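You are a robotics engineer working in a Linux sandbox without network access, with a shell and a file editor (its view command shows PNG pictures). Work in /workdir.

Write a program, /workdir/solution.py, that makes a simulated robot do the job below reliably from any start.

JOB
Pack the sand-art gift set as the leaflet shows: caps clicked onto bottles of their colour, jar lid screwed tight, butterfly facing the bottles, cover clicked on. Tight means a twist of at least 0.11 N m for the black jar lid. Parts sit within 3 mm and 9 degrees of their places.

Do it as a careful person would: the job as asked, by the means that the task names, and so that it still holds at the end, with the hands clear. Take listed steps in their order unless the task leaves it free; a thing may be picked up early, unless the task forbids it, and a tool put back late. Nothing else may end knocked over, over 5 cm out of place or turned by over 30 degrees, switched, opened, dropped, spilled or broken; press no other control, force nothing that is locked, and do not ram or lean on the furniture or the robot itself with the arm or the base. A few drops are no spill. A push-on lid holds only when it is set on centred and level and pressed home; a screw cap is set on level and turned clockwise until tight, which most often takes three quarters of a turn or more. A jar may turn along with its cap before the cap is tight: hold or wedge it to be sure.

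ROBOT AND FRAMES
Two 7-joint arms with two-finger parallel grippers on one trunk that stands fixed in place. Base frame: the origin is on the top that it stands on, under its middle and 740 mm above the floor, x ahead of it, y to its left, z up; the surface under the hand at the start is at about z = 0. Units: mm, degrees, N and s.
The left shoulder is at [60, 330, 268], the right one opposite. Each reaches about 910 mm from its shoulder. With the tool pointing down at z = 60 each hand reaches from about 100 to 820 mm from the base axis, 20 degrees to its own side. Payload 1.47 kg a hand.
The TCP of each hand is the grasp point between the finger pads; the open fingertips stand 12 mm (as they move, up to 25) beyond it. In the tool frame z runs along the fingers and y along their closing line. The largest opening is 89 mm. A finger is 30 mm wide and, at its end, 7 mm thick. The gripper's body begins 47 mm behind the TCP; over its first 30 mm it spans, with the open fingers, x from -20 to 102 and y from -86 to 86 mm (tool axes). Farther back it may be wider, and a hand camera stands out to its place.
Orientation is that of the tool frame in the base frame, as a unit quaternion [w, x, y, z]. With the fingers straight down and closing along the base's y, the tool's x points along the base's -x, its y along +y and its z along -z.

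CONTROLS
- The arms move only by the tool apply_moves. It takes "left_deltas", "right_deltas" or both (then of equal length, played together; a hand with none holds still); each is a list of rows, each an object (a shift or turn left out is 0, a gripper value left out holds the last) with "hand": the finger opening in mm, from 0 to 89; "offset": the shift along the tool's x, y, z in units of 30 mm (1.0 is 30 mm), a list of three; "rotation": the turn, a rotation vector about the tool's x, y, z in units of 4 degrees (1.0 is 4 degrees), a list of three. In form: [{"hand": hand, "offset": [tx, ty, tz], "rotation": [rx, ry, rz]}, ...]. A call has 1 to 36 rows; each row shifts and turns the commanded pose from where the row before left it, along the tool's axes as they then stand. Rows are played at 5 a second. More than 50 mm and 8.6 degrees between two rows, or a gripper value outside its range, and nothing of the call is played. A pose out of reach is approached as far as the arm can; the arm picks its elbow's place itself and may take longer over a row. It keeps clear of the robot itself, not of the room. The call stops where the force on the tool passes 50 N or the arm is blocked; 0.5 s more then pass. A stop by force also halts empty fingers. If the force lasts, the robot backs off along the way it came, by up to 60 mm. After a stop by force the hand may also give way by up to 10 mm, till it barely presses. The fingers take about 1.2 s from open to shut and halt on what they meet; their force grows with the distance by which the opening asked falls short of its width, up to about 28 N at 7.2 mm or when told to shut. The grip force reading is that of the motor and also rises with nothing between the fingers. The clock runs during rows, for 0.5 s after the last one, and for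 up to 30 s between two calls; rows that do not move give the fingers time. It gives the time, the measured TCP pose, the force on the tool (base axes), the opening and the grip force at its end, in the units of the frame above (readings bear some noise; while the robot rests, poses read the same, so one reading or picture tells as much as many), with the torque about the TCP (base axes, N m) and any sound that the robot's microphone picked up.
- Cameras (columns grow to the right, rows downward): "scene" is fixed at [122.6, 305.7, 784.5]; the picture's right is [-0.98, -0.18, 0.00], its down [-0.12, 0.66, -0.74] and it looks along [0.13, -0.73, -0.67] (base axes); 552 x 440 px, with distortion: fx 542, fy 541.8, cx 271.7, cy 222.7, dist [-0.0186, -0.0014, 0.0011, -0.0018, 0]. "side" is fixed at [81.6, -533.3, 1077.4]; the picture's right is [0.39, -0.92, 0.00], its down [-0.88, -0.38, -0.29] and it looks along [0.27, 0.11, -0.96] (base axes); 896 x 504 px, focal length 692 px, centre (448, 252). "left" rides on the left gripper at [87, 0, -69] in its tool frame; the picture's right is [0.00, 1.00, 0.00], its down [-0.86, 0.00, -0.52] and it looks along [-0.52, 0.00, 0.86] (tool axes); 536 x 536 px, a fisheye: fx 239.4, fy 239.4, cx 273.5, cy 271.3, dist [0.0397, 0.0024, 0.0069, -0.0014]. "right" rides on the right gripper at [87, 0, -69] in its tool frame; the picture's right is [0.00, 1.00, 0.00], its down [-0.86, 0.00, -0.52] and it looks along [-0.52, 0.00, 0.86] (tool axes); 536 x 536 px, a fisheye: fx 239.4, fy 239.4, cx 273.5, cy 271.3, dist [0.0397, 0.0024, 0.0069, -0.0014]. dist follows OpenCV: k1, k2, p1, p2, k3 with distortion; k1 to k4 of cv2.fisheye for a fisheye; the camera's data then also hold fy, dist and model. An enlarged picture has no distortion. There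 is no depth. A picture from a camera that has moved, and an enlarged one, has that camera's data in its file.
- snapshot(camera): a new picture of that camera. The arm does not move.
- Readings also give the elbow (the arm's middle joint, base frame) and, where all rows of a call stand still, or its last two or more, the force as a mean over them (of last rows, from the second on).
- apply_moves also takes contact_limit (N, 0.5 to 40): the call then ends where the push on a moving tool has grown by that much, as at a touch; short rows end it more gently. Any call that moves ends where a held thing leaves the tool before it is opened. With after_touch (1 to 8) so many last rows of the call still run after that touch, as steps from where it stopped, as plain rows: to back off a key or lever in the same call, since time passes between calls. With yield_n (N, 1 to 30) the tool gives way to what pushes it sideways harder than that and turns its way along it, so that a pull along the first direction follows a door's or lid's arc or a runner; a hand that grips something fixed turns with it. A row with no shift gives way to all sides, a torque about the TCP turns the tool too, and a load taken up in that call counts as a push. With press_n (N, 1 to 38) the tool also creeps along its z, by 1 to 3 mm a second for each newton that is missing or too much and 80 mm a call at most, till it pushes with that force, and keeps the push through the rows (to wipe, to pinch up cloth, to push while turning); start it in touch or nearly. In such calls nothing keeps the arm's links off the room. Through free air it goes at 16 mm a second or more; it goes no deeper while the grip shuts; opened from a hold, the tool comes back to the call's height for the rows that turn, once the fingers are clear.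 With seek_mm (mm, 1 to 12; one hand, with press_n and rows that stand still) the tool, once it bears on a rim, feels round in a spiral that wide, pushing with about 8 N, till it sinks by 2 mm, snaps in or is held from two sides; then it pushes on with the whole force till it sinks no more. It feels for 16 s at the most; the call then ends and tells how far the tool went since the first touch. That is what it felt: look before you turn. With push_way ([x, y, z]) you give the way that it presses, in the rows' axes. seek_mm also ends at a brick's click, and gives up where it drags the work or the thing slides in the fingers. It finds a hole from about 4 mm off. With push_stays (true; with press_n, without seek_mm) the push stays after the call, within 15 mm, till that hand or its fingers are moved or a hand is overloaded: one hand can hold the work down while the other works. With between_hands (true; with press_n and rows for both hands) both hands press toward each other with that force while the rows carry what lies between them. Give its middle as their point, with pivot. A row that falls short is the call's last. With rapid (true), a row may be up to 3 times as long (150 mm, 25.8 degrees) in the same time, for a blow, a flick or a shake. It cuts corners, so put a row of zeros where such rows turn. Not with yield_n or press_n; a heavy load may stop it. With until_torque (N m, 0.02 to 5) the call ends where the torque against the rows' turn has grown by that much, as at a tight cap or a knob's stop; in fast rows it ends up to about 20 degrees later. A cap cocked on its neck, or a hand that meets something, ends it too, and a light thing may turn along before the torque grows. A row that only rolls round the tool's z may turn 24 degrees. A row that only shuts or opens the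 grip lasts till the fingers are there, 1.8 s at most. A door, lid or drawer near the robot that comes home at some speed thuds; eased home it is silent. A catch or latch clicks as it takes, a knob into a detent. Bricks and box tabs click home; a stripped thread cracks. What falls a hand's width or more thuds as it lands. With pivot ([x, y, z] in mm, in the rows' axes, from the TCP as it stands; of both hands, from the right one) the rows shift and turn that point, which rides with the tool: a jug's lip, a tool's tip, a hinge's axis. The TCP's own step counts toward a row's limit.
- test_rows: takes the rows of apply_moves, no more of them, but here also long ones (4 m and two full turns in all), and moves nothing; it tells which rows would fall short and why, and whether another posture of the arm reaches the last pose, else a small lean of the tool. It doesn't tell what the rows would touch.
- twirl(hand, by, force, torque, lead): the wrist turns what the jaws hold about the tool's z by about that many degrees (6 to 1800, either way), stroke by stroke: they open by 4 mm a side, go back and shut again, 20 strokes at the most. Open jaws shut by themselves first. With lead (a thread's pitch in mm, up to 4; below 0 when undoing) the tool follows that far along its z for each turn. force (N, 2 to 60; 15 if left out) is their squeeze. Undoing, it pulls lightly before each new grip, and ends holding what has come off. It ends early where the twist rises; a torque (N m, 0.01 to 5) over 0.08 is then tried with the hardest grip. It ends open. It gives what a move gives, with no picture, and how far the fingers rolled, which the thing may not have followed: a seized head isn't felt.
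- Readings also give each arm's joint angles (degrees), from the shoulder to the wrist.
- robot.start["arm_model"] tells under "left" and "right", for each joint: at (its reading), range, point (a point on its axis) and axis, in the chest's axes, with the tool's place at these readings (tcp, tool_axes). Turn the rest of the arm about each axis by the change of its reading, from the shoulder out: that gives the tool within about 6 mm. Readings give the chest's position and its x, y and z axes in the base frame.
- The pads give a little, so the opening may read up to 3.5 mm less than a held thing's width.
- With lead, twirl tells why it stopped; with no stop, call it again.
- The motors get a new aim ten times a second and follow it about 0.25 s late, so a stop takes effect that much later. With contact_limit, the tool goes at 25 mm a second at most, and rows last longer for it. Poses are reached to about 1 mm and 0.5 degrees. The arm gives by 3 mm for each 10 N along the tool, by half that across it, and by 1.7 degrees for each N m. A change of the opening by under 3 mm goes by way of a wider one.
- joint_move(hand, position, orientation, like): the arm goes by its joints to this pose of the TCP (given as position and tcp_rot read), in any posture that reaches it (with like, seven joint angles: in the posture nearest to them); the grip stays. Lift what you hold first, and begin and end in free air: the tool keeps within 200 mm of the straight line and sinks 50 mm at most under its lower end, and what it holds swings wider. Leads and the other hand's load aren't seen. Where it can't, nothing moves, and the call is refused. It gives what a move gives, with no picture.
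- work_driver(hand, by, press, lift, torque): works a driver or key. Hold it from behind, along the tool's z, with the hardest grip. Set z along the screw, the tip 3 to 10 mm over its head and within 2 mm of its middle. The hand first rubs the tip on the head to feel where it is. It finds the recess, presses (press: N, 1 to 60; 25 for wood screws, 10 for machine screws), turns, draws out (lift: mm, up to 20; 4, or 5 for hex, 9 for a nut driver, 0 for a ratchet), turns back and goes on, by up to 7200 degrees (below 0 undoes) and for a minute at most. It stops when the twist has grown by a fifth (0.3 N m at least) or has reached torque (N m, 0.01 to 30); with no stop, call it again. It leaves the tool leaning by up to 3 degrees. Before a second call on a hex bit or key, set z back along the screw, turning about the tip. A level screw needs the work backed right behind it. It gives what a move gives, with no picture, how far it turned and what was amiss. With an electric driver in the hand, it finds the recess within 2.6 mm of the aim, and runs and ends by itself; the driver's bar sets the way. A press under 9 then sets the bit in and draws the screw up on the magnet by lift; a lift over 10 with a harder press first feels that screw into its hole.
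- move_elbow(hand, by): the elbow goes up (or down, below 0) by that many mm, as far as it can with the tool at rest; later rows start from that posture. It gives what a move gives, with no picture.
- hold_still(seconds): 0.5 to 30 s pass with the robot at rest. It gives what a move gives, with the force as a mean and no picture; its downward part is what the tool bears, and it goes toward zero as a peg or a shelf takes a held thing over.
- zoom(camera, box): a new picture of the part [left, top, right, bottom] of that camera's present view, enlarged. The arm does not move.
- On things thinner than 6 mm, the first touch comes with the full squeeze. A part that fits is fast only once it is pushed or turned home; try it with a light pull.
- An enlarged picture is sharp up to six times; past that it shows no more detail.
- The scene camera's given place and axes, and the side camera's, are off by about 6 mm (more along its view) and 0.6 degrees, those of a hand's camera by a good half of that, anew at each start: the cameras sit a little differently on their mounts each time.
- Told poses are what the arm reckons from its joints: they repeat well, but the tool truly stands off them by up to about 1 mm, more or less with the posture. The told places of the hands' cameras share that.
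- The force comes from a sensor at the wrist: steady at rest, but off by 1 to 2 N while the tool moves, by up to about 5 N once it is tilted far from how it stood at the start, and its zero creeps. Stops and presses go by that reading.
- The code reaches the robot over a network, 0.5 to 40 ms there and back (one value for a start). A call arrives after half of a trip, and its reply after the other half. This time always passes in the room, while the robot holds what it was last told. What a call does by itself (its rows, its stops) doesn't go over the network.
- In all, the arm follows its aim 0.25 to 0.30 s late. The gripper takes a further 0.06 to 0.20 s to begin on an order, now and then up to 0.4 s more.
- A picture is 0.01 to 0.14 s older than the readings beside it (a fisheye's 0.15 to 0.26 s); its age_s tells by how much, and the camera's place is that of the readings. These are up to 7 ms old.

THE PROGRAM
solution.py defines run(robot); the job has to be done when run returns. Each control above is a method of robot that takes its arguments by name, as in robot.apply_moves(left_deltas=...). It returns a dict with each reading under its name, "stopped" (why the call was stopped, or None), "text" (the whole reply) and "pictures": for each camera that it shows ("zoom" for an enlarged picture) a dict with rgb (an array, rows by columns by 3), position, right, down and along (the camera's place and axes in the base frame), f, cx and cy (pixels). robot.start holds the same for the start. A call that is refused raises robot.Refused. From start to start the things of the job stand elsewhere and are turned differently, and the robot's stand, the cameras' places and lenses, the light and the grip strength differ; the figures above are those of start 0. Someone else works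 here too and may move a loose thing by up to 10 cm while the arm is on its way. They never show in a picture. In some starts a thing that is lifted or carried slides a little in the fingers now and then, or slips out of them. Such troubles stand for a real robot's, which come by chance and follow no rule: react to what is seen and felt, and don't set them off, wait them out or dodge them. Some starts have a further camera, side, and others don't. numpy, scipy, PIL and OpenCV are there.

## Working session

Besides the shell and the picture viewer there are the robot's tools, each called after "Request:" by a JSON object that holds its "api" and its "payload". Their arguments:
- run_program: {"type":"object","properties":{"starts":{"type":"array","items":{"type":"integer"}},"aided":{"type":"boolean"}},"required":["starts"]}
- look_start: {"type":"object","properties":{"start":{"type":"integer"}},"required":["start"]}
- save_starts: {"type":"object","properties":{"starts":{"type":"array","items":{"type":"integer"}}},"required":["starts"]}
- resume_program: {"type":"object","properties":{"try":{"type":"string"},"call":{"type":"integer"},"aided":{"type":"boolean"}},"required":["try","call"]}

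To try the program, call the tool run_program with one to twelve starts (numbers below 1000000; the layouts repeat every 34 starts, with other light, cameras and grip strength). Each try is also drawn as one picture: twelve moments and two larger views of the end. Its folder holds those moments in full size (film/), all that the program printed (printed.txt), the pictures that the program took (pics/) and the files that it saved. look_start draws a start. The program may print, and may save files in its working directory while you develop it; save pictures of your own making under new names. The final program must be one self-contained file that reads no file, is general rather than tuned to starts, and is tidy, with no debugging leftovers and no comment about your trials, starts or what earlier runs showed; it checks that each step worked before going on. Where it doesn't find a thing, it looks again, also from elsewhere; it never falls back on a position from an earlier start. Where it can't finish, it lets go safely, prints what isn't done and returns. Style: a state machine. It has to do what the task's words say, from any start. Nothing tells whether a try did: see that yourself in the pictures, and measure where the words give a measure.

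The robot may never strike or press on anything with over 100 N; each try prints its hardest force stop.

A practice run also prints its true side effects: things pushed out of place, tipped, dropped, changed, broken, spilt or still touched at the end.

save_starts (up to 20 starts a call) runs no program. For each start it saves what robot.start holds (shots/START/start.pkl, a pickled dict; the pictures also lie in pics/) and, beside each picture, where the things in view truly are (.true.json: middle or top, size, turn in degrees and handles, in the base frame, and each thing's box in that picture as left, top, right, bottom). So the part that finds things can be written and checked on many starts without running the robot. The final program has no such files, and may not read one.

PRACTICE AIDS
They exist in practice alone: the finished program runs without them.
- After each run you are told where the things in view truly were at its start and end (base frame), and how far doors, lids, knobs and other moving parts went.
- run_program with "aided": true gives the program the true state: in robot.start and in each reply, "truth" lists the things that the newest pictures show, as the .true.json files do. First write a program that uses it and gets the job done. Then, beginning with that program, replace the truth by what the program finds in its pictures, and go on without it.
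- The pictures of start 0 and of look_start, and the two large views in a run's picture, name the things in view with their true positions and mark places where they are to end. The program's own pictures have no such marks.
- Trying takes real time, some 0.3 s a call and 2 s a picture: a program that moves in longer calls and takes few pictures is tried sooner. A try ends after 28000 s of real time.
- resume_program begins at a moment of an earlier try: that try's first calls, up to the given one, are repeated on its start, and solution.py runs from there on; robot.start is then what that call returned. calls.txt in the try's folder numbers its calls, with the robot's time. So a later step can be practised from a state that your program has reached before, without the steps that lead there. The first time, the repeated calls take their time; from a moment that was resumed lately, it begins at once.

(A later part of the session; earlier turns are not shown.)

```bash
cd /workdir && cat src/52_finding.py src/60_planner.py src/65_world.py
```

```text
# ---------------------------------------------------------------- finding parts by their paint

Paint = namedtuple("Paint", "hue saturation brightness weight")  # four numbers each: no, yes, yes, no
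ANY, LIT = (-999, -998, 998, 999), (0.05, 0.25, 98, 99)
PAINTS = {
    "red": Paint((-14, -7, 10, 17), (0.15, 0.45, 2, 3), LIT, 1),
    "orange": Paint((10, 16, 28, 34), (0.55, 0.75, 2, 3), LIT, 1),
    "sticks": Paint((16, 26, 41, 50), (0.12, 0.28, 0.5, 0.65), (0.1, 0.3, 0.8, 1.2), 1),
    "gold": Paint((30, 38, 49, 56), (0.17, 0.45, 2, 3), LIT, 1),
    "yellow": Paint((35, 41, 51, 56), (0.25, 0.58, 2, 3), LIT, 1),
    "lime": Paint((50, 55, 65, 72), (0.2, 0.38, 2, 3), LIT, 1),
    "green": Paint((95, 118, 150, 165), (0.12, 0.36, 2, 3), LIT, 1),
    "teal": Paint((155, 167, 187, 198), (0.18, 0.45, 2, 3), LIT, 1),
    "blue": Paint((198, 210, 232, 245), (0.14, 0.42, 2, 3), LIT, 1),
    "purple": Paint((248, 260, 290, 300), (0.14, 0.32, 2, 3), LIT, 1),
    "pink": Paint((-56, -42, -14, -6), (0.1, 0.32, 2, 3), LIT, 1),
    "black": Paint(ANY, (-2, -1, 0.15, 0.4), (-2, -1, 0.42, 0.95), 1),
    "bristles": Paint((-15, 5, 35, 55), (0.05, 0.2, 0.45, 0.6), (-2, -1, 0.6, 0.95), 0.5),
    "white": Paint(ANY, (-2, -1, 0.05, 0.22), (0.35, 1.15, 98, 99), 0.3),
    "foil": Paint(ANY, (-2, -1, 0.2, 0.4), ANY, 0),
}
MAT_TINT = np.array([0.94, 1.0, 0.98])
Match = namedtuple("Match", "score share pose")  # the area that fits the paints, in all and as a share


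def white_point(views, room):
    """The colour that grey has in these views, judged by the mat."""
    grid = room.tray.at(level_grid(*np.array(MAT)[:, :2], MAT_TOP, 10)).reshape(-1, 3)
    seen = [view.colours(view.project(grid[view.sees(grid, room.furniture)])) for view in views]
    return (np.median(np.vstack(seen), 0) / MAT_TINT).astype(np.float32)


class Evidence:
    """What a view says for or against a paint at each pixel."""

    def __init__(self, view, white):
        self.view, self.maps, self.masks = view, {}, {}
        size = len(view.rgb)
        hsv = cv2.cvtColor(cv2.GaussianBlur(view.rgb, (0, 0), 0.7 if view.bend is not None else 2) / white,
                           cv2.COLOR_RGB2HSV)
        pixels = np.stack(np.meshgrid(*[np.arange(1.5, size, 4)] * 2), -1)
        self.far = view.pose.p + 3000 * view.rays(pixels)
        self.inside = view.frames(pixels)
        hsv[..., 0] -= 360 * (hsv[..., 0] > 303)
        hsv[..., 2] /= np.median(hsv[2::4, 2::4, 2][view.sees(self.far) | (pixels[..., 1] < 4)])
        self.hsv = hsv

    def votes(self, name):
        if name not in self.maps:
            paint = PAINTS[name]
            votes = np.min([np.interp(self.hsv[..., k], paint[k], (-1, 1, 1, -1)) for k in range(3)], 0)
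            self.maps[name] = np.minimum(votes, votes * paint.weight).astype(np.float32)
        return self.maps[name]

    def free_of(self, solids):
        """Where none of the solids shows."""
        for solid in solids:
            if solid not in self.masks:
                self.masks[solid] = ~solid.hides(self.view.pose.p, self.far)
        free = np.all([self.inside] + [self.masks[solid] for solid in solids], 0)
        return cv2.resize(free.astype(np.float32), self.hsv.shape[:2])

    def sheet(self, paints, known):
        """A layer of votes for each paint, and a last one for where no known thing shows.

        A known thing, given as (paint, solid), may hide a part, and may pass for one of a like paint.
        """
        known = [*known, *(("black", solid) for solid in self.view.hand)]
        free = self.free_of([solid for _, solid in known])
        layers = [self.votes(paint) * np.where(self.votes(paint) < 0, free, self.free_of(
            [solid for other, solid in known if looks_like(paint, other)])) for paint in paints]
        return np.dstack(layers + [free])


def looks_like(paint, other):
    """Whether a thing in the other paint, or in many (None), can be taken for this paint."""
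    if other is None or PAINTS[paint].hue == ANY:
        return True
    a, b = PAINTS[paint].hue, PAINTS[other].hue
    return b != ANY and a[1] < b[3] and b[0] < a[2]


class Finder:
    """Looks for one part in some views."""

    def __init__(self, part, evidence, known, room):
        self.shape, self.room = part.shape, room
        skin = self.shape.skin
        paints, self.layers = np.unique(skin.paints, return_inverse=True)
        self.own = list(paints).index("own")
        paints = [part.paint if paint == "own" else paint for paint in paints]
        self.gains = np.array([PAINTS[paint].weight for paint in paints])[self.layers]
        self.areas = np.linalg.norm(skin.normals, axis=1)
        self.sheets = [(e.view, e.sheet(paints, known)) for e in evidence]

    def weigh(self, middles, R):
        """For each pose: the area that fits less that which doesn't, and the most that this could be."""
        skin, turned = self.shape.skin, R.transpose(0, 2, 1)
        points, normals = middles[:, None] + (skin.points - self.shape.middle) @ turned, skin.normals @ turned
        score, most = np.zeros((2, len(middles)))
        for view, sheet in self.sheets:
            nearness = min(1, 300 / np.linalg.norm(middles[0] - view.pose.p)) ** 3
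            if nearness > 0.15:
                facing = np.sum(normals * unit(view.pose.p - points), -1)
                area = nearness * np.maximum(facing - 0.2 * self.areas, 0)
                values = view.colours(view.project(points), sheet)
                votes = values[:, np.arange(len(self.layers)), self.layers]
                score += np.sum(area * votes, 1)
                most += np.sum(area * np.maximum(values[..., -1] * self.gains, votes), 1)
        return score, most

    def match(self, pose):
        score, most = self.weigh(pose.at(self.shape.middle)[None], pose.R[None])
        return Match(score[0], score[0] / (most[0] + 30), pose)

    def spots(self, grid, count):
        """The places in the grid above which most of the part's own paint shows."""
        grid = grid + (self.room.floor(grid) + max(self.shape.middle[2] - 12, 10))[..., None] * UP
        amount = 0
        for view, sheet in self.sheets:
            patches = cv2.GaussianBlur(np.maximum(sheet[..., self.own], 0), (0, 0), view.focal[0] / 70)
            amount += view.colours(view.project(grid), patches) * (np.linalg.norm(grid - view.pose.p, axis=-1) < 480)
        peaks = (amount == ndimage.maximum_filter(amount, 9)) & (amount > max(0.1, 0.15 * amount.max()))
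        return grid[peaks][np.argsort(-amount[peaks])[:count]]

    def guesses(self, spot):
        """The best resting pose near the spot for each tilt that the part can have."""
        found = []
        for tilt in self.shape.rests + (30,) * (self.shape.lean > 20):
            yaws = range(0, 360, 30) if tilt % 180 else self.shape.yaws
            shifts = level_grid((-2, -2), (2, 2), 0, 1 if len(yaws) > 1 else 0.4).reshape(-1, 3)
            shifts *= min(self.shape.size / 4, 8)
            R = np.repeat(spin(2, yaws) @ spin(1, tilt), len(shifts), 0)
            middles = spot + np.tile(shifts, (len(yaws), 1))
            middles[:, 2] = self.room.floor(middles) - np.min((self.shape.outline - self.shape.middle) @ R[0, 2])
            scores = self.weigh(middles, R)[0]
            found.append((scores.max(), middles[scores.argmax()], R[scores.argmax()], tilt % 180 == 0))
        return found

    def improve(self, middle, R, level):
        """Climbs from a guess to the best match near it. A level guess stays level and on the ground."""
        rng, x = np.random.default_rng(0), np.zeros(6)
        spread = np.array([4, 4, 0, 0, 0, 8.0] if level else [4, 4, 3, 10, 10, 10.0])
        for _ in range(8):
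            tries = x + rng.normal(size=(30 if level else 70, 6)) * spread
            middles, turns = middle + tries[:, :3], turn(tries[:, 3:]) @ R
            scores, most = self.weigh(middles, turns)
            outlines = middles[:, None] + (self.shape.outline - self.shape.middle) @ turns.transpose(0, 2, 1)
            gaps = clearance(outlines, np.zeros(1), self.room.supports)
            best = tries[np.argsort(0.02 * most * np.minimum(np.abs(gaps), 6) - scores)[:len(tries) // 6]]
            x, spread = best.mean(0), 0.3 * spread + 0.7 * np.sqrt(np.mean((best - x) ** 2, 0))
        return self.match(Pose(middle + x[:3], turn(x[3:]) @ R) @ Pose(-self.shape.middle))

    def search(self, grid, places, tilts):
        """Matches above a level grid: at so many places, with so many tilts each. The best comes first."""
        guesses = [guess for spot in self.spots(grid, places)
                   for guess in sorted(self.guesses(spot), key=lambda guess: -guess[0])[:tilts]]
        least = -0.5 * abs(max([guess[0] for guess in guesses], default=0)) - 200
        matches = [self.improve(*guess[1:]) for guess in guesses if guess[0] > least]
        return sorted((match for match in matches if match.score > 0), key=lambda match: -match.score)


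def share_out(offers):
    """Of (part, match) offers, those that explain most while no part has two places and no place two parts."""
    middles = np.array([match.pose.at(part.shape.middle) for part, match in offers])
    near = np.array([clearance(middles[:, None], np.zeros(1), part.shape.solids(match.pose)) < 5
                     for part, match in offers])
    rivals = np.triu(near | near.T | [[a is b for a, _ in offers] for b, _ in offers], 1)
    pairs = np.eye(len(offers))[np.argwhere(rivals)].sum(1)
    chosen = milp([-match.score * match.share ** 0.5 for _, match in offers], integrality=1, bounds=(0, 1),
                  constraints=(pairs, 0, 1)).x
    return dict(offer for offer, taken in zip(offers, chosen) if taken > 0.5)


def nudged(shape, pose, x):
    """The pose shifted by x[:3] and turned about the shape's middle by x[3:]."""
    return Pose(pose.at(shape.middle) + x[:3], turn(x[3:]) @ pose.R) @ Pose(-shape.middle)


def fit_pose(views, shape, pose, spread, solids=(), reach=5.0):
    """The pose nearby in which the shape lies on the edges in the views, and the share of edges found."""
    x, share = fit_edges(views, shape, lambda x, _: nudged(shape, pose, x), spread, reach, solids=solids)
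    return nudged(shape, pose, x), share


def stood_up(shape, pose, z):
    """The pose set level, with its foot at height z."""
    middle = pose.at(shape.middle)
    return Pose((*middle[:2], z), shortest_turn(pose.axis, UP) @ pose.R)


ANY_WAY, ON_LEVEL = np.array([4, 4, 4, 10, 10, 10]), np.array([4, 4, 0.1, 0.01, 0.01, 10])
# ---------------------------------------------------------------- choosing how to take and put a part

SPARE_OPENINGS, GROUND_GAP, SIDE_GAP, MOST_LEAN = (10.0, 5.0), 1.2, 2.0, 72
MOST_COST = 450
READY = np.array([0, -20, 0, 140, 0, 70, 0])
Station = namedtuple("Station", "part tool opening lift posture cost")  # the posture is that of the lifted tool
Move = namedtuple("Move", "hold take put cost")


def load_balls(shape, in_hand):
    return np.column_stack([in_hand.at(shape.balls[:, :3]), shape.balls[:, 3]])


@lru_cache(maxsize=None)
def hand_sweep(width, opening):
    """Balls that cover the hand both at this opening and shut on a part of this width."""
    return np.unique(np.vstack([hand_balls(width), hand_balls(opening)]), axis=0)


class Site:
    """The poses in which a part may be taken or put, and what each would cost with a given hold.

    Where the poses are not quite the part's own, the open fingers must also clear its true solids.
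    """

    def __init__(self, side, shape, poses, grounds, solids, costs=0.0, spare=SPARE_OPENINGS[0], true_solids=()):
        self.side, self.shape, self.poses, self.grounds, self.solids = side, shape, poses, grounds, solids
        self.p, self.R = np.array([o.p for o in poses]), np.array([o.R for o in poses])
        self.costs, self.spare, self.true_solids, self.reach_costs = costs, spare, true_solids, {}

    def rough_costs(self, holds):
        """For each hold and pose, what the tool's lean costs; infinite where a fingertip would be in the table."""
        lean = np.degrees(np.arccos(np.clip(-np.array([hold.pose.R[2] for hold in holds]) @ self.R[:, 2].T, -1, 1)))
        corners = np.array([hold.pose.local([(x, y, fingertip(hold.width)) for x in (-15, 15)
                                             for y in (-hold.width / 2, hold.width / 2)]) for hold in holds])
        lowest = self.p[:, 2] + np.min(corners @ self.R[:, 2].T, 1)
        return np.where((lean < MOST_LEAN) & (lowest > GROUND_GAP), 0.3 * lean + 0.004 * lean ** 2 + self.costs, np.inf)

    def hand_costs(self, hold, rough):
        """The cost of each pose for the hand alone; infinite where it has no room."""
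        opening, costs = hold.width + self.spare, rough.copy()
        swept, opened = hand_sweep(hold.width, opening), hand_sweep(opening, opening)
        for balls, solids, least, wanted in ((swept, self.grounds, GROUND_GAP, 3.0), (swept, self.solids, SIDE_GAP, 8.0),
                                             (opened, self.true_solids, GROUND_GAP, 2.5)):
            left = np.isfinite(costs)
            if left.any() and solids:
                centres = self.p[left, None] + hold.pose.local(balls[:, :3]) @ self.R[left].transpose(0, 2, 1)
                gap = clearance(centres, balls[:, 3], solids, wanted)
                costs[left] += np.where(gap > least, 3 * (wanted - gap), np.inf)
        return costs

    def station(self, hold, i):
        """Where the arm stands to take or put the part in pose i."""
        tool, solids = self.poses[i] @ hold.pose.inverse(), self.grounds + self.solids
        loaded = Space(self.side, solids, hold.width + self.spare, load_balls(self.shape, hold.pose))
        bare = Space(self.side, solids + self.shape.solids(self.poses[i]), hold.width + self.spare)
        lifts = np.arange(40.0, 165.0, 10.0)
        raised = [tool + lift * UP for lift in lifts]
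        gaps = np.minimum(np.minimum(loaded.hand_gap(raised), bare.hand_gap(raised)), TRAVEL_MARGIN + 2)
        lift = lifts[np.argmax(gaps > gaps.max() - 1)]
        posture, cost = bare.best_posture(tool + lift * UP, READY, [tool + lift / 2 * UP, tool])
        return Station(self.poses[i], tool, hold.width + self.spare, lift, posture, cost)

    def cheapest(self, hold, costs, bound):
        """The cost and the number of the best pose, the arm's posture counted in."""
        best = (bound, None)
        for i in np.argsort(costs)[:24]:
            if costs[i] + 8 >= best[0]:
                break
            key = (i, *np.round(hold.pose.R.ravel(), 2), *np.round(hold.pose.p / 20))
            if key not in self.reach_costs:
                self.reach_costs[key] = self.station(hold, i).cost
            best = min(best, (costs[i] + self.reach_costs[key], i), key=lambda pair: pair[0])
        return best


def best_move(holds, source, target):
    """The best way to take a part at one site and put it at another; None if there is none."""
    takes, puts = source.rough_costs(holds), target.rough_costs(holds)
    bounds = np.array([hold.cost for hold in holds]) + takes.min(1) + puts.min(1)
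    best = Move(None, None, None, MOST_COST)
    for k in np.argsort(bounds):
        hold = holds[k]
        if bounds[k] + 30 >= best.cost:
            break
        take = source.hand_costs(hold, takes[k])
        put = target.hand_costs(hold, puts[k]) if np.isfinite(take).any() else take
        if hold.cost + take.min() + put.min() + 30 >= best.cost:
            continue
        take_cost, i = source.cheapest(hold, take, best.cost - hold.cost - put.min() - 15)
        put_cost, j = (np.inf, None) if i is None else target.cheapest(hold, put, best.cost - hold.cost - take_cost)
        if j is not None:
            stations = source.station(hold, i), target.station(hold, j)
            if all(station.posture is not None for station in stations):
                best = Move(hold, *stations, hold.cost + take_cost + put_cost)
    return best if best.hold else None


def resting(shape, spot, R):
    """The pose in which the shape, so turned, touches the ground with its middle over the spot."""
    return Pose(spot - (R @ shape.middle) * [1, 1, 0] - np.min(shape.outline @ R[2]) * UP, R)


def free_spots(room, solids, near, count=6):
    """Roomy places on the mat or the table, and a cost for each."""
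    grid = room.tray.at(level_grid((-300, -270), (70, 340), 0, 15)).reshape(-1, 3)
    grid[:, 2] = room.floor(grid)
    level = np.ptp(room.floor(grid[:, None] + 34 * heading(np.arange(0, 360, 45))), axis=1) == 0
    room_left = clearance(grid[:, None] + 10 * UP, 0, solids, 75.0)
    from_arm = np.linalg.norm((grid - SHOULDERS["right"])[:, :2], axis=1)
    cost = 0.8 * (75 - room_left) + 0.4 * np.maximum(230 - from_arm, 0) + 0.02 * np.linalg.norm(grid - near, axis=1)
    cost[~level | (room_left < 38)] = np.inf
    spots = []
    while len(spots) < count and np.isfinite(cost).any():
        spots.append((grid[np.argmin(cost)], cost.min()))
        cost[np.linalg.norm(grid - spots[-1][0], axis=1) < 45] = np.inf
    return spots
# ---------------------------------------------------------------- what is known of the parts


class Part:
    """A piece of the set. Its seat is a pose in the tray's frame, or in that of the part it goes on."""

    def __init__(self, name, shape, paint, seat, host=None):
        self.name, self.shape, self.paint, self.seat, self.host = name, shape, paint, Pose(seat), host
        self.staged = False
        self.move_to(None)

    def move_to(self, pose):
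        self.pose, self.solids = pose, self.shape.solids(pose) if pose else []

    @property
    def middle(self):
        return self.pose.at(self.shape.middle)


def gift_set():
    """The parts in the leaflet's order."""
    def well(name, z=WELL_FLOOR):
        return (*WELLS[name][:2], z)

    bottles = [Part(f"{colour} bottle", BOTTLE, colour, well(colour)) for colour in COLOURS]
    caps = [Part(f"{host.paint} cap", CAP, host.paint, (0, 0, 44), host) for host in bottles]
    jar = Part("jar", JAR, "gold", well("jar"))
    return [*bottles, *caps, jar, Part("lid", LID, "black", (0, 0, 34), jar),
            Part("funnel", FUNNEL, "orange", well("funnel", TRAY_TOP - 14)),
            Part("tube", TUBE, "sticks", well("tube")), Part("brush", BRUSH, "teal", well("brush")),
            Part("card", CARD, "lime", (56, 0, WELL_FLOOR)), Part("cover", COVER, "purple", (0, 0, WELL_FLOOR))]


class World:
    """The room, the parts and the arms, and the moves that the working arm can make among them."""

    def __init__(self, room, parts, arm, idle_arm):
        self.room, self.parts, self.arm, self.idle_arm = room, parts, arm, idle_arm

    def obstacles(self, *ignored):
        parts = [solid for part in self.parts if part not in ignored for solid in part.solids]
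        return self.room.furniture + parts + self.idle_arm.solids()

    def space(self, carried=None, in_hand=None):
        load = load_balls(carried.shape, in_hand) if carried else ()
        return Space(self.arm.side, self.room.grounds + self.obstacles(carried), self.arm.width, load)

    def go_to(self, posture, carried=None, in_hand=None):
        self.arm.travel(posture, self.space(carried, in_hand), self.room.tray.at((-80, 20, 260)))

    def seat(self, part):
        frame = self.room.tray if part.host is None else Pose(part.host.pose.p, self.room.tray.R)
        return frame @ part.seat

    def source(self, part, spare=SPARE_OPENINGS[0], without=None):
        return Site(self.arm.side, part.shape, part.shape.twins(part.pose, 1.5 * spare), self.room.supports,
                    self.obstacles(part, without), spare=spare)

    def skewed_source(self, part, spare):
        """For a part in a tight corner: the fingers close askew, and turn it or pinch it as it lies."""
        skews = [(pose, 1.5 * abs(skew)) for skew in (-36, -24, -12, 12, 24, 36)
                 for pose in part.shape.twins(nudged(part.shape, part.pose, np.append(np.zeros(5), skew)), 10)]
        poses, costs = zip(*skews)
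        return Site(self.arm.side, part.shape, poses, self.room.supports, self.obstacles(part), np.array(costs),
                    spare, part.solids)

    def direct_move(self, part, source):
        """A move straight to the part's seat."""
        grounds = self.room.grounds + (part.host.solids if part.host else [])
        target = Site(self.arm.side, part.shape, part.shape.twins(self.seat(part)), grounds,
                      self.obstacles(part, part.host))
        return best_move([hold for hold in part.shape.holds if part.shape.can_seat(hold)], source, target)

    def staging_move(self, part, source, tilt):
        """A move that leaves the part at this tilt in a roomy place; if lying, then handy to be stood up."""
        solids, poses, costs = self.obstacles(part), [], []
        space = Space(self.arm.side, self.room.grounds + solids, 40)
        for (spot, cost), yaw in product(free_spots(self.room, solids, part.pose.p), range(0, 360, 30)):
            pose = resting(part.shape, spot, spin(2, yaw) @ spin(1, tilt))
            poses += part.shape.twins(pose, 180) if tilt else [pose]
            if tilt > 45:
                righting = Pose(spot + 45 * UP, tool_axes(yaw + 180, 55))
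                cost += min(space.best_posture(righting, READY)[1], 100) + 5 * max(15 - space.hand_gap([righting])[0], 0)
            costs += [cost] * (len(poses) - len(costs))
        if not poses:
            return None
        return best_move(part.shape.holds, source,
                         Site(self.arm.side, part.shape, poses, self.room.grounds, solids, np.array(costs) - min(costs)))

    def plan(self, part, source):
        """The best move from the source, and whether it ends at the part's seat."""
        shape, tilt = part.shape, part.pose.tilt
        best = self.direct_move(part, source) if part.host is None or tilt < 1 else None
        least, seats = best.cost if best else np.inf, True
        goals = [(50, 0)] + [(80, shape.lean)] * (tilt > shape.lean > 0)
        goals += [(150 if rest > tilt - 15 else 100, rest) for rest in shape.rests[1:] if rest < tilt + 15]
        for extra, goal in goals:
            extra += 300 * (part.staged and abs(goal - tilt) < 15)
            move = self.staging_move(part, source, goal) if least > extra + 80 else None
            if move and move.cost + extra < least:
                best, least, seats = move, move.cost + extra, False
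        return best, seats

    def rescue(self, part):
        """A move that gets a part out of a tight corner."""
        rest = min(part.shape.rests, key=lambda tilt: abs(tilt - part.pose.tilt))
        moves = [self.staging_move(part, self.skewed_source(part, spare), rest) for spare in (7.0, 13.0)]
        return min(filter(None, moves), key=lambda move: move.cost, default=None)

    def viewpoint(self, target, eyes, costs):
        """The best posture in which the arm's camera looks at the target from one of the eyes."""
        space, rolls = self.space(), np.arange(0, 360, 20)
        tools = [tool_for_view(eye, target, roll) for eye in eyes for roll in rolls]
        costs = np.repeat(costs, len(rolls)) + 0.5 * angle_between([tool.axis for tool in tools], -UP)
        gaps = space.hand_gap(tools)
        costs = np.where(gaps > TRAVEL_MARGIN + 4, costs + np.maximum(35 - gaps, 0), np.inf)
        best, least = None, np.inf
        for i in np.argsort(costs):
            if costs[i] + 12 >= least:
                break
            posture, cost = space.best_posture(tools[i], self.arm.q)
            if cost + costs[i] < least:
                best, least = posture, cost + costs[i]
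        if best is None:
            raise Trouble("no place to look from")
        return best

    def look_from(self, target, eyes, costs):
        self.go_to(self.viewpoint(target, eyes, costs))
        self.arm.rest()

    def close_views(self, part, count):
        """Enlarged views of the part from sides that differ."""
        shape, middle = part.shape, part.middle
        bearings, slopes = np.array(list(product(range(0, 360, 30), (20, 32, 44)))).T
        eyes = middle + (150 + shape.size) * (spin(2, bearings) @ spin(1, slopes))[..., 2]
        points, solids = part.pose.at(shape.skin.points[::5]), self.obstacles(part)
        costs = np.array([-200 * in_sight(eye, points, solids).mean() for eye in eyes]) - 1.5 * slopes
        views = []
        for _ in range(count):
            self.look_from(middle, eyes, costs)
            views.append(self.arm.zoom(middle, shape.size + 24))
            costs += 3 * np.maximum(55 - angle_between(eyes - middle, views[-1].pose.p - middle), 0)
        return views


def tool_for_view(eye, target, roll):
    """The tool's pose in which the camera sees the target from the eye, a little above the fingers."""
    along = unit(target - eye)
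    down = unit(heading(roll) - along * (heading(roll) @ along))
    return Pose(eye, np.column_stack([np.cross(down, along), down, along]) @ spin(0, -15)) @ CAMERA_MOUNT.inverse()
```

```bash
cd /workdir && cat dev/build.py dev/common.py dev/e11.py dev/c3.py dev/p3.py dev/lib.py dev/fake.py dev/truth.py
```

```text
import glob,sys
def source(upto='99'):
    fs=[f for f in sorted(glob.glob('/workdir/src/*.py')) if f.split('/')[-1][:2]<=upto]
    return '\n\n'.join(open(f).read().rstrip('\n')+'\n' for f in fs)
if __name__=='__main__':
    open('/workdir/dev/sol.py','w').write(source())
    if len(sys.argv)>1:
        s=source()
        for f in sys.argv[1:]:
            if f!='final': s+='\n\n'+open(f).read()
        open('/workdir/solution.py','w').write(s)
import pickle
np.set_printoptions(precision=2,suppress=True,linewidth=200)
SAVED=[]
SURVEY=[((-60,-200,310),(0,-220,0)),((110,-255,300),(170,-270,0)),((-40,0,330),(0,0,0)),((-60,210,330),(-20,240,0)),((-170,290,310),(-230,300,0)),((-140,60,310),(-220,40,0)),((-140,-190,310),(-230,-200,0))]
def key(n):
    w=n.split(); return w[0]+' '+w[-1] if w[-1] in('bottle','cap') else 'card' if 'card' in n else w[-1]
class Spy:
    def __init__(s,robot): s.robot=robot; s.truth={}; s.tag=''; s.note(robot.start)
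    def note(s,r):
        for t in r.get('truth') or []: s.truth[key(t['name'])]=t
        if 'right_position' in r: s.last=r
    def __getattr__(s,n):
        a=getattr(s.robot,n)
        if n in('start','Refused'): return a
        def f(**k):
            r=a(**k); s.note(r)
            if n in('zoom','snapshot'):
                c=k['camera']; SAVED.append(dict(tag=s.tag,pic=list(r['pictures'].values())[0],p=s.last[c+'_position'],width=s.last[c+'_gripper_width'],truth=r.get('truth')))
            return r
        return f
def show(a,tag,ref=None):
    r=a.robot.last; extra={k:v for k,v in r.items() if not(k.startswith(('left_','right_','chest')) or k in('text','pictures','truth','time_s','stopped') or k.startswith(('head','right j','left j','stopped'))) and v is not None}
    if r.get('stopped'): extra['stop']=r['stopped'][:70]
    ref=a.aim if ref is None else ref
    print(tag,'d',a.pose.p-ref.p,turn_of(a.pose.R@ref.R.T),'F',a.force,'T',a.torque,'w',a.width,'g',a.squeeze,extra or '')
def prepare(robot):
    L,R=Arm(robot,'left'),Arm(robot,'right')
    m,tray=max((spot_tray(a.first_view) for a in(L,R)),key=lambda x:x[0])
    W=World(Room(tray),gift_set(),[L,R])
    tall=Solid(tray,(-330,-340,0),(200,400,125)); W.room.furniture.append(tall)
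    L.travel(np.array([-45,-10,0,110,0,80,-135.]),W.space(L,89)); R.grip(0)
    views=[];tv=[]
    for k,(eye,tg) in enumerate(SURVEY):
        sh=np.array([(dx,dy,0) for dx in(0,40) for dy in(0,40)])
        W.look_from(R,tray.at(tg),tray.at(eye+sh),np.linalg.norm(sh,axis=1)); robot.tag='survey'; views.append(R.snapshot())
        if k in(0,2,3,5): robot.tag='tray'; tv.append(R.zoom(tray.at((0,0,34)),110))
    W.room.furniture.remove(tall); W.room.furniture.append(Solid(tray,(-330,-340,0),(200,400,100)))
    W.room.furniture.append(Solid(tray,(-100,140,0),(110,360,115)))
    for az in(120,240):
        W.look_from(R,tray.at((0,0,34)),[tray.at([0,0,220]+heading(az)*70)],[0]); tv.append(R.zoom(tray.at((0,0,34)),115))
    R.mount_error,tray,share=calibrate(tv,spot_tray(tv[-1])[1])
    print('cal',R.mount_error,tray.p,turn_of(tray.R),share)
    for v in views: v.pose=camera_on(v.tool,R.mount_error)
    W.room=Room(tray)
    return W,L,R,views

def restore(robot,path):
    e,tp,tR,poses,p,R_=pickle.load(open(path,'rb'))
    st=pickle.load(open('/workdir/shots/2/start.pkl','rb')); robot.start['pictures']=st['pictures']
    L,R=Arm(robot,'left'),Arm(robot,'right'); R.mount_error=e; tray=Pose(tp,tR)
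    W=World(Room(tray),gift_set(),[L,R])
    for q in W.parts: q.pose=Pose(*poses[q.name])
    return W,L,R,Pose(p,R_)
import time
LOOKOUTS=[((-40,0,330),(0,0,0)),((-60,210,330),(-20,240,0)),((-190,280,310),(-240,290,0)),((-170,50,310),(-230,40,0)),((-200,-200,310),(-290,-220,0)),((-40,-210,310),(-30,-220,0)),((110,-255,300),(170,-270,0))]
def known_for(p,parts,room): return room.painted+[(q.paint,s) for q in parts if q is not p and q.pose for s in q.solids[:1 if q.name=='cover' else 9]]
def run(robot):
    robot=Spy(robot); t0=time.process_time()
    L,R=Arm(robot,'left'),Arm(robot,'right')
    m,tray=max((spot_tray(a.first_view) for a in(L,R)),key=lambda x:x[0])
    W=World(Room(tray),gift_set(),[L,R]); W.room.furniture.append(Solid(tray,(-330,-340,0),(200,400,120)))
    L.travel(np.array([-45,-10,0,110,0,80,-135.]),W.space(L,89)); R.grip(0)
    tv=[]; robot.tag='tray'; views=[]
    for az in(250,180,110):
        W.look_from(R,tray.at((0,0,34)),[tray.at([0,0,z]+heading(az)*80) for z in(230,250,270)],[0,10,20]); tv.append(R.zoom(tray.at((0,0,34)),115))
    for k,(eye,tg) in enumerate(LOOKOUTS):
        sh=np.array([(dx,dy,0) for dx in(0,40) for dy in(0,40)])
        W.look_from(R,tray.at(tg),tray.at(eye+sh),np.linalg.norm(sh,axis=1)); robot.tag='survey'; views.append(R.snapshot())
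        if k in(0,1,3,5): robot.tag='tray'; tv.append(R.zoom(tray.at((0,0,34)),110))
    e,tray,share=calibrate(tv,spot_tray(tv[1])[1]); R.mount_error=e
    for v in views: v.pose=camera_on(v.tool,e)
    room=W.room=Room(tray); parts=W.parts
    white=white_point(views,room); ev=[Evidence(v,white) for v in views]; grid=tray.at(level_grid((-400,-335),(280,400),0,5))
    for group in (parts[-2:],parts[:-2]):
        for p,m in share_out([(p,m) for p in group for m in Finder(p,ev,known_for(p,parts,room),room).search(grid,4,2)]).items(): p.move_to(m.pose)
    poses={p.name:(p.pose.p,p.pose.R) for p in parts if p.pose}; T0=dict(robot.truth); t1=time.process_time()
    k=int(abs(e[0])*1000)
    try:
        for i,p in enumerate(parts):
            t=T0.get(p.name)
            if not p.pose: print(p.name,'not found'); continue
            if t and t['tilt']>2 or p.name in('lid','tube') or (i+k)%3==0:
                robot.tag=p.name
                try: W.close_views(R,p,2)
                except Trouble as x: print(p.name,x)
    finally:
        print('cpu',round(t1-t0),round(time.process_time()-t1))
        pickle.dump(dict(shots=SAVED,e=e,tray=(tray.p,tray.R),truth=T0,poses=poses,white=white),open('saved.pkl','wb'))
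from c2 import *
def pin(p,vs,room,parts,white,log=None):
    known=known_for(p,parts,room); F=Finder(p,[Evidence(v,white) for v in vs],known,room); solids=room.furniture+[s for q in parts if q is not p for s in q.solids]+[room.mat]
    out=[]
    for m in F.search(p.middle*[1,1,0]+level_grid((-24,-24),(24,24),0,4),1,4):
      for reach in(5,2.2):
        pose,share=fit_pose(vs,p.shape,m.pose,ANY_WAY,solids,reach)
        c=F.match(pose); out.append((share,c.share,c.score,pose,m))
    return out
if __name__=='__main__':
  S={}
  for run,D,room,parts,p,vs,t in cases():
    t0=time.time(); out=pin(p,vs,room,parts,D['white']); out.sort(key=lambda o:-o[0]-o[1])
    d=lambda pose:(pose.at(p.shape.middle)-t['centre']).round(1) if t else None
    if not out: print(run,p.name,'NONE',t and t['centre']-p.middle); continue
    o=out[0]; S.setdefault(p.name.split()[-1],[]).append((o[0],o[1],np.linalg.norm(d(o[3])) if t else 0,abs(o[3].tilt-(t['tilt'] if t else 0))))
    if t and (t['tilt']>2 or np.linalg.norm(d(o[3]))>1.5 or o[3].tilt>3): print(run,p.name,t['tilt'],d(o[3]),' | '.join(f'{o[3].tilt:.0f} e{o[0]:.2f} c{o[1]:.2f}' for o in out[:5]),round(time.time()-t0,1))
  for k,v in S.items(): print(k,len(v),np.percentile(v,[0,50,100],axis=0).T.round(2).tolist())
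from lib import *
import time,sol,glob,os
from truth import truth
from fake import Fake
def key(n):
    w=n.split(); return w[0]+' '+w[-1] if w[-1] in('bottle','cap') else 'card' if 'card' in n else w[-1]
KNOWN=pickle.load(open('/workdir/dev/tilted.pkl','rb')) if os.path.exists('/workdir/dev/tilted.pkl') else {}
def true_pose(t,shape,tray,rng):
    c=np.array(t['centre'],float)
    if t['tilt']<3: return Pose([c[0],c[1],12.2 if c[2]-shape.height/2>6 else 0])
    away=0 if c[0]>tray.p[0] else 180
    if t['tilt']==90: yaw=min((t['yaw']+90,t['yaw']-90),key=lambda y:abs((y-away+180)%360-180))
    elif t['tilt']<40: yaw=away
    else: yaw=away+rng.uniform(-60,60)
    return resting(shape,c*[1,1,0],spin(2,yaw)@spin(1,t['tilt']))
def make(i,rng):
    T=truth(i); c=np.array(T['butterfly card pack']['centre']); tray=Pose([c[0]+145,c[1]-257.5,0]); room=Room(tray)
    parts=gift_set(); rb=Fake(i,vars(sol)); rb.set('left',np.array([-45,-10,0,110,0,80,-135.])); rb.start=dict(rb.st)
    L,R=Arm(rb,'left'),Arm(rb,'right')
    for n,t in T.items():
        for p in parts:
            if p.name==key(n): p.move_to(Pose(*KNOWN[i,p.name]) if (i,p.name) in KNOWN else true_pose(t,p.shape,tray,rng))
    parts[-1].move_to(tray@Pose((5,246,12.2),spin(2,90*(i in(0,8,12,30)))))
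    return World(room,parts,R,L),rb
def desc(m):
    return f"c{m.cost:.0f} h{m.hold.cost:.0f} w{m.hold.width:.0f} p{angle_between(m.hold.pose.axis,-UP):.0f} t{angle_between(m.take.tool.axis,-UP):.0f}/{angle_between(m.put.tool.axis,-UP):.0f} r{m.take.cost:.0f}/{m.put.cost:.0f}"
if __name__=='__main__':
  for i in map(int,sys.argv[1:]):
    rng=np.random.default_rng(i); W,rb=make(i,rng); t00=time.time()
    for p in W.parts:
        for k in range(4):
            if not p.pose: break
            t0=time.time(); rel=(p.middle-W.room.tray.p).round(); how='plain'
            m,home=W.plan(p,W.source(p))
            if not m: m,home=W.plan(p,W.source(p,5.)); how='tight'
            if not m: m=W.rescue(p); how='skew'
            if not m: print(i,p.name,rel,round(p.pose.tilt),'FAIL',round(time.time()-t0,1)); break
            if m.cost>130 or not home or p.pose.tilt>3: print(i,p.name,rel,round(p.pose.tilt),how,'direct' if home else f'stage {m.put.part.tilt:.0f}',desc(m),round(time.time()-t0,1),m.take.posture.round() if m.take.cost>80 else '')
            if home: break
            p.staged+=1; p.move_to(m.put.part if m.put.part.tilt>45 else Pose([*m.put.part.p[:2],W.room.floor(m.put.part.p)]))
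        p.move_to(W.seat(p))
    print(i,'time',round(time.time()-t00),flush=True)
import sys,pickle; sys.path.insert(0,'/workdir/dev')
from sol import *
from montage import mont
np.set_printoptions(precision=2,suppress=True,linewidth=160)
def load(run):
    D=pickle.load(open(f'/workdir/runs/{run}/saved.pkl','rb'))
    for s in D['shots']:
        s['v']=View(s['pic'],s['p'],s['width'],np.zeros(6)); s['T']={t['name']:t for t in (s['truth'] or [])}
    vs=[s['v'] for s in D['shots'] if s['tag']=='tray']; e,tray,_=calibrate(vs,spot_tray(vs[0])[1])
    e,tray,_=calibrate(vs+[s['v'] for s in D['shots'] if s['tag']=='survey' and s['v'].bend is not None],tray)
    for s in D['shots']: s['v'].pose=camera_on(s['v'].tool,e)
    D['e'],D['pose']=e,tray
    return D
def shape_of(n):
    c=n.split()[0]
    return BOTTLE if 'bottle' in n else CAP if 'cap' in n else LID if 'lid' in n else JAR if 'jar' in n else FUNNEL if 'funnel' in n else TUBE if 'tube' in n else BRUSH
def draw(v,shape,pose,im=None,solids=(),r=16):
    im=v.rgb[:,:,::-1].astype(np.uint8).copy() if im is None else im
    pts=pose.at(shape.edges(pose.local(v.pose.p))[0])
    for u in v.project(pts[v.sees(pts,solids)]): cv2.circle(im,tuple((u*16).round().astype(int)),r,(255,255,0),-1,cv2.LINE_AA,4)
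    return im
def plane(v,o,ex,ey,u0,u1,v0,v1,res,step=5,gain=1.):
    U,V=np.meshgrid(np.arange(u0,u1,1/res),np.arange(v1,v0,-1/res))
    im=np.clip(v.colours(v.project(o+U[...,None]*ex+V[...,None]*ey))[:,:,::-1]*gain,0,255).astype(np.uint8).copy()
    for u in range(int(np.ceil(u0/step))*step,int(u1),step):
        c=int(round((u-u0)*res))
        if u%(2*step)==0: cv2.putText(im,str(u),(c-8,10),0,.35,(255,255,0),1)
        for w in range(int(np.ceil(v0/step))*step,int(v1),step):
            r=int(round((v1-w)*res)); cv2.drawMarker(im,(c,r),(255,255,0),cv2.MARKER_CROSS,3,1)
    for w in range(int(np.ceil(v0/step))*step,int(v1),step):
        if w%(2*step)==0: cv2.putText(im,str(w),(2,int(round((v1-w)*res))+4),0,.35,(255,255,0),1)
    return im
def save(ims,cols,name='a'): cv2.imwrite(f'/workdir/view/{name}.png',mont(ims,cols))
def load2(run):
    D=pickle.load(open(f'/workdir/runs/{run}/saved.pkl','rb')); D['pose']=Pose(*D['tray'])
    for s in D['shots']:
        s['v']=View(s['pic'],s['p'],s['width'],D['e']); s['T']={t['name']:t for t in (s['truth'] or [])}
    return D
def bgr(v): return v.rgb[:,:,::-1].astype(np.uint8).copy()
"""kinematic stand-in for dry runs"""
import pickle,numpy as np,sys
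sys.path.insert(0,'/workdir/dev')
from truth import truth
class Fake:
    class Refused(Exception): pass
    def __init__(s,i,M):
        s.M=M; s.start=pickle.load(open(f'/workdir/shots/{i}/start.pkl','rb')); s.start['truth']=list(truth(i).values()); s.st=dict(s.start); s.n=0
    def set(s,side,q):
        P=s.M['tool_pose'](side,q); s.st[side+'_joint angles']=list(q); s.st[side+'_position']=list(P.p); s.st[side+'_tcp_rot']=list(np.roll(s.M['Rotation'].from_matrix(P.R).as_quat(),1))
    def joint_move(s,hand,position,orientation,like): s.n+=1; s.set(hand,like); return dict(s.st)
    def hold_still(s,seconds): return dict(s.st)
    def apply_moves(s,**k):
        for side in('left','right'):
            for r in k.get(side+'_deltas',[]):
                if 'hand' in r: s.st[side+'_gripper_width']=r['hand']
                q=s.st[side+'_joint angles']; P=s.M['tool_pose'](side,q)@s.M['Pose'](np.array(r.get('offset',[0,0,0]))*30,s.M['turn'](np.array(r.get('rotation',[0,0,0]))*4.))
                s.set(side,s.M['follow'](side,q,P,1)[0])
        return dict(s.st)
    def snapshot(s,camera): return dict(s.st,pictures={camera:{}})
    def zoom(s,camera,box): return dict(s.st,pictures={'zoom':{}})
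import json,glob
def truth(i):
    T={}
    for f in sorted(glob.glob(f'/workdir/shots/{i}/pics/*.true.json')):
        for t in json.load(open(f))['things']: T[t['name']]=t
    return T
```

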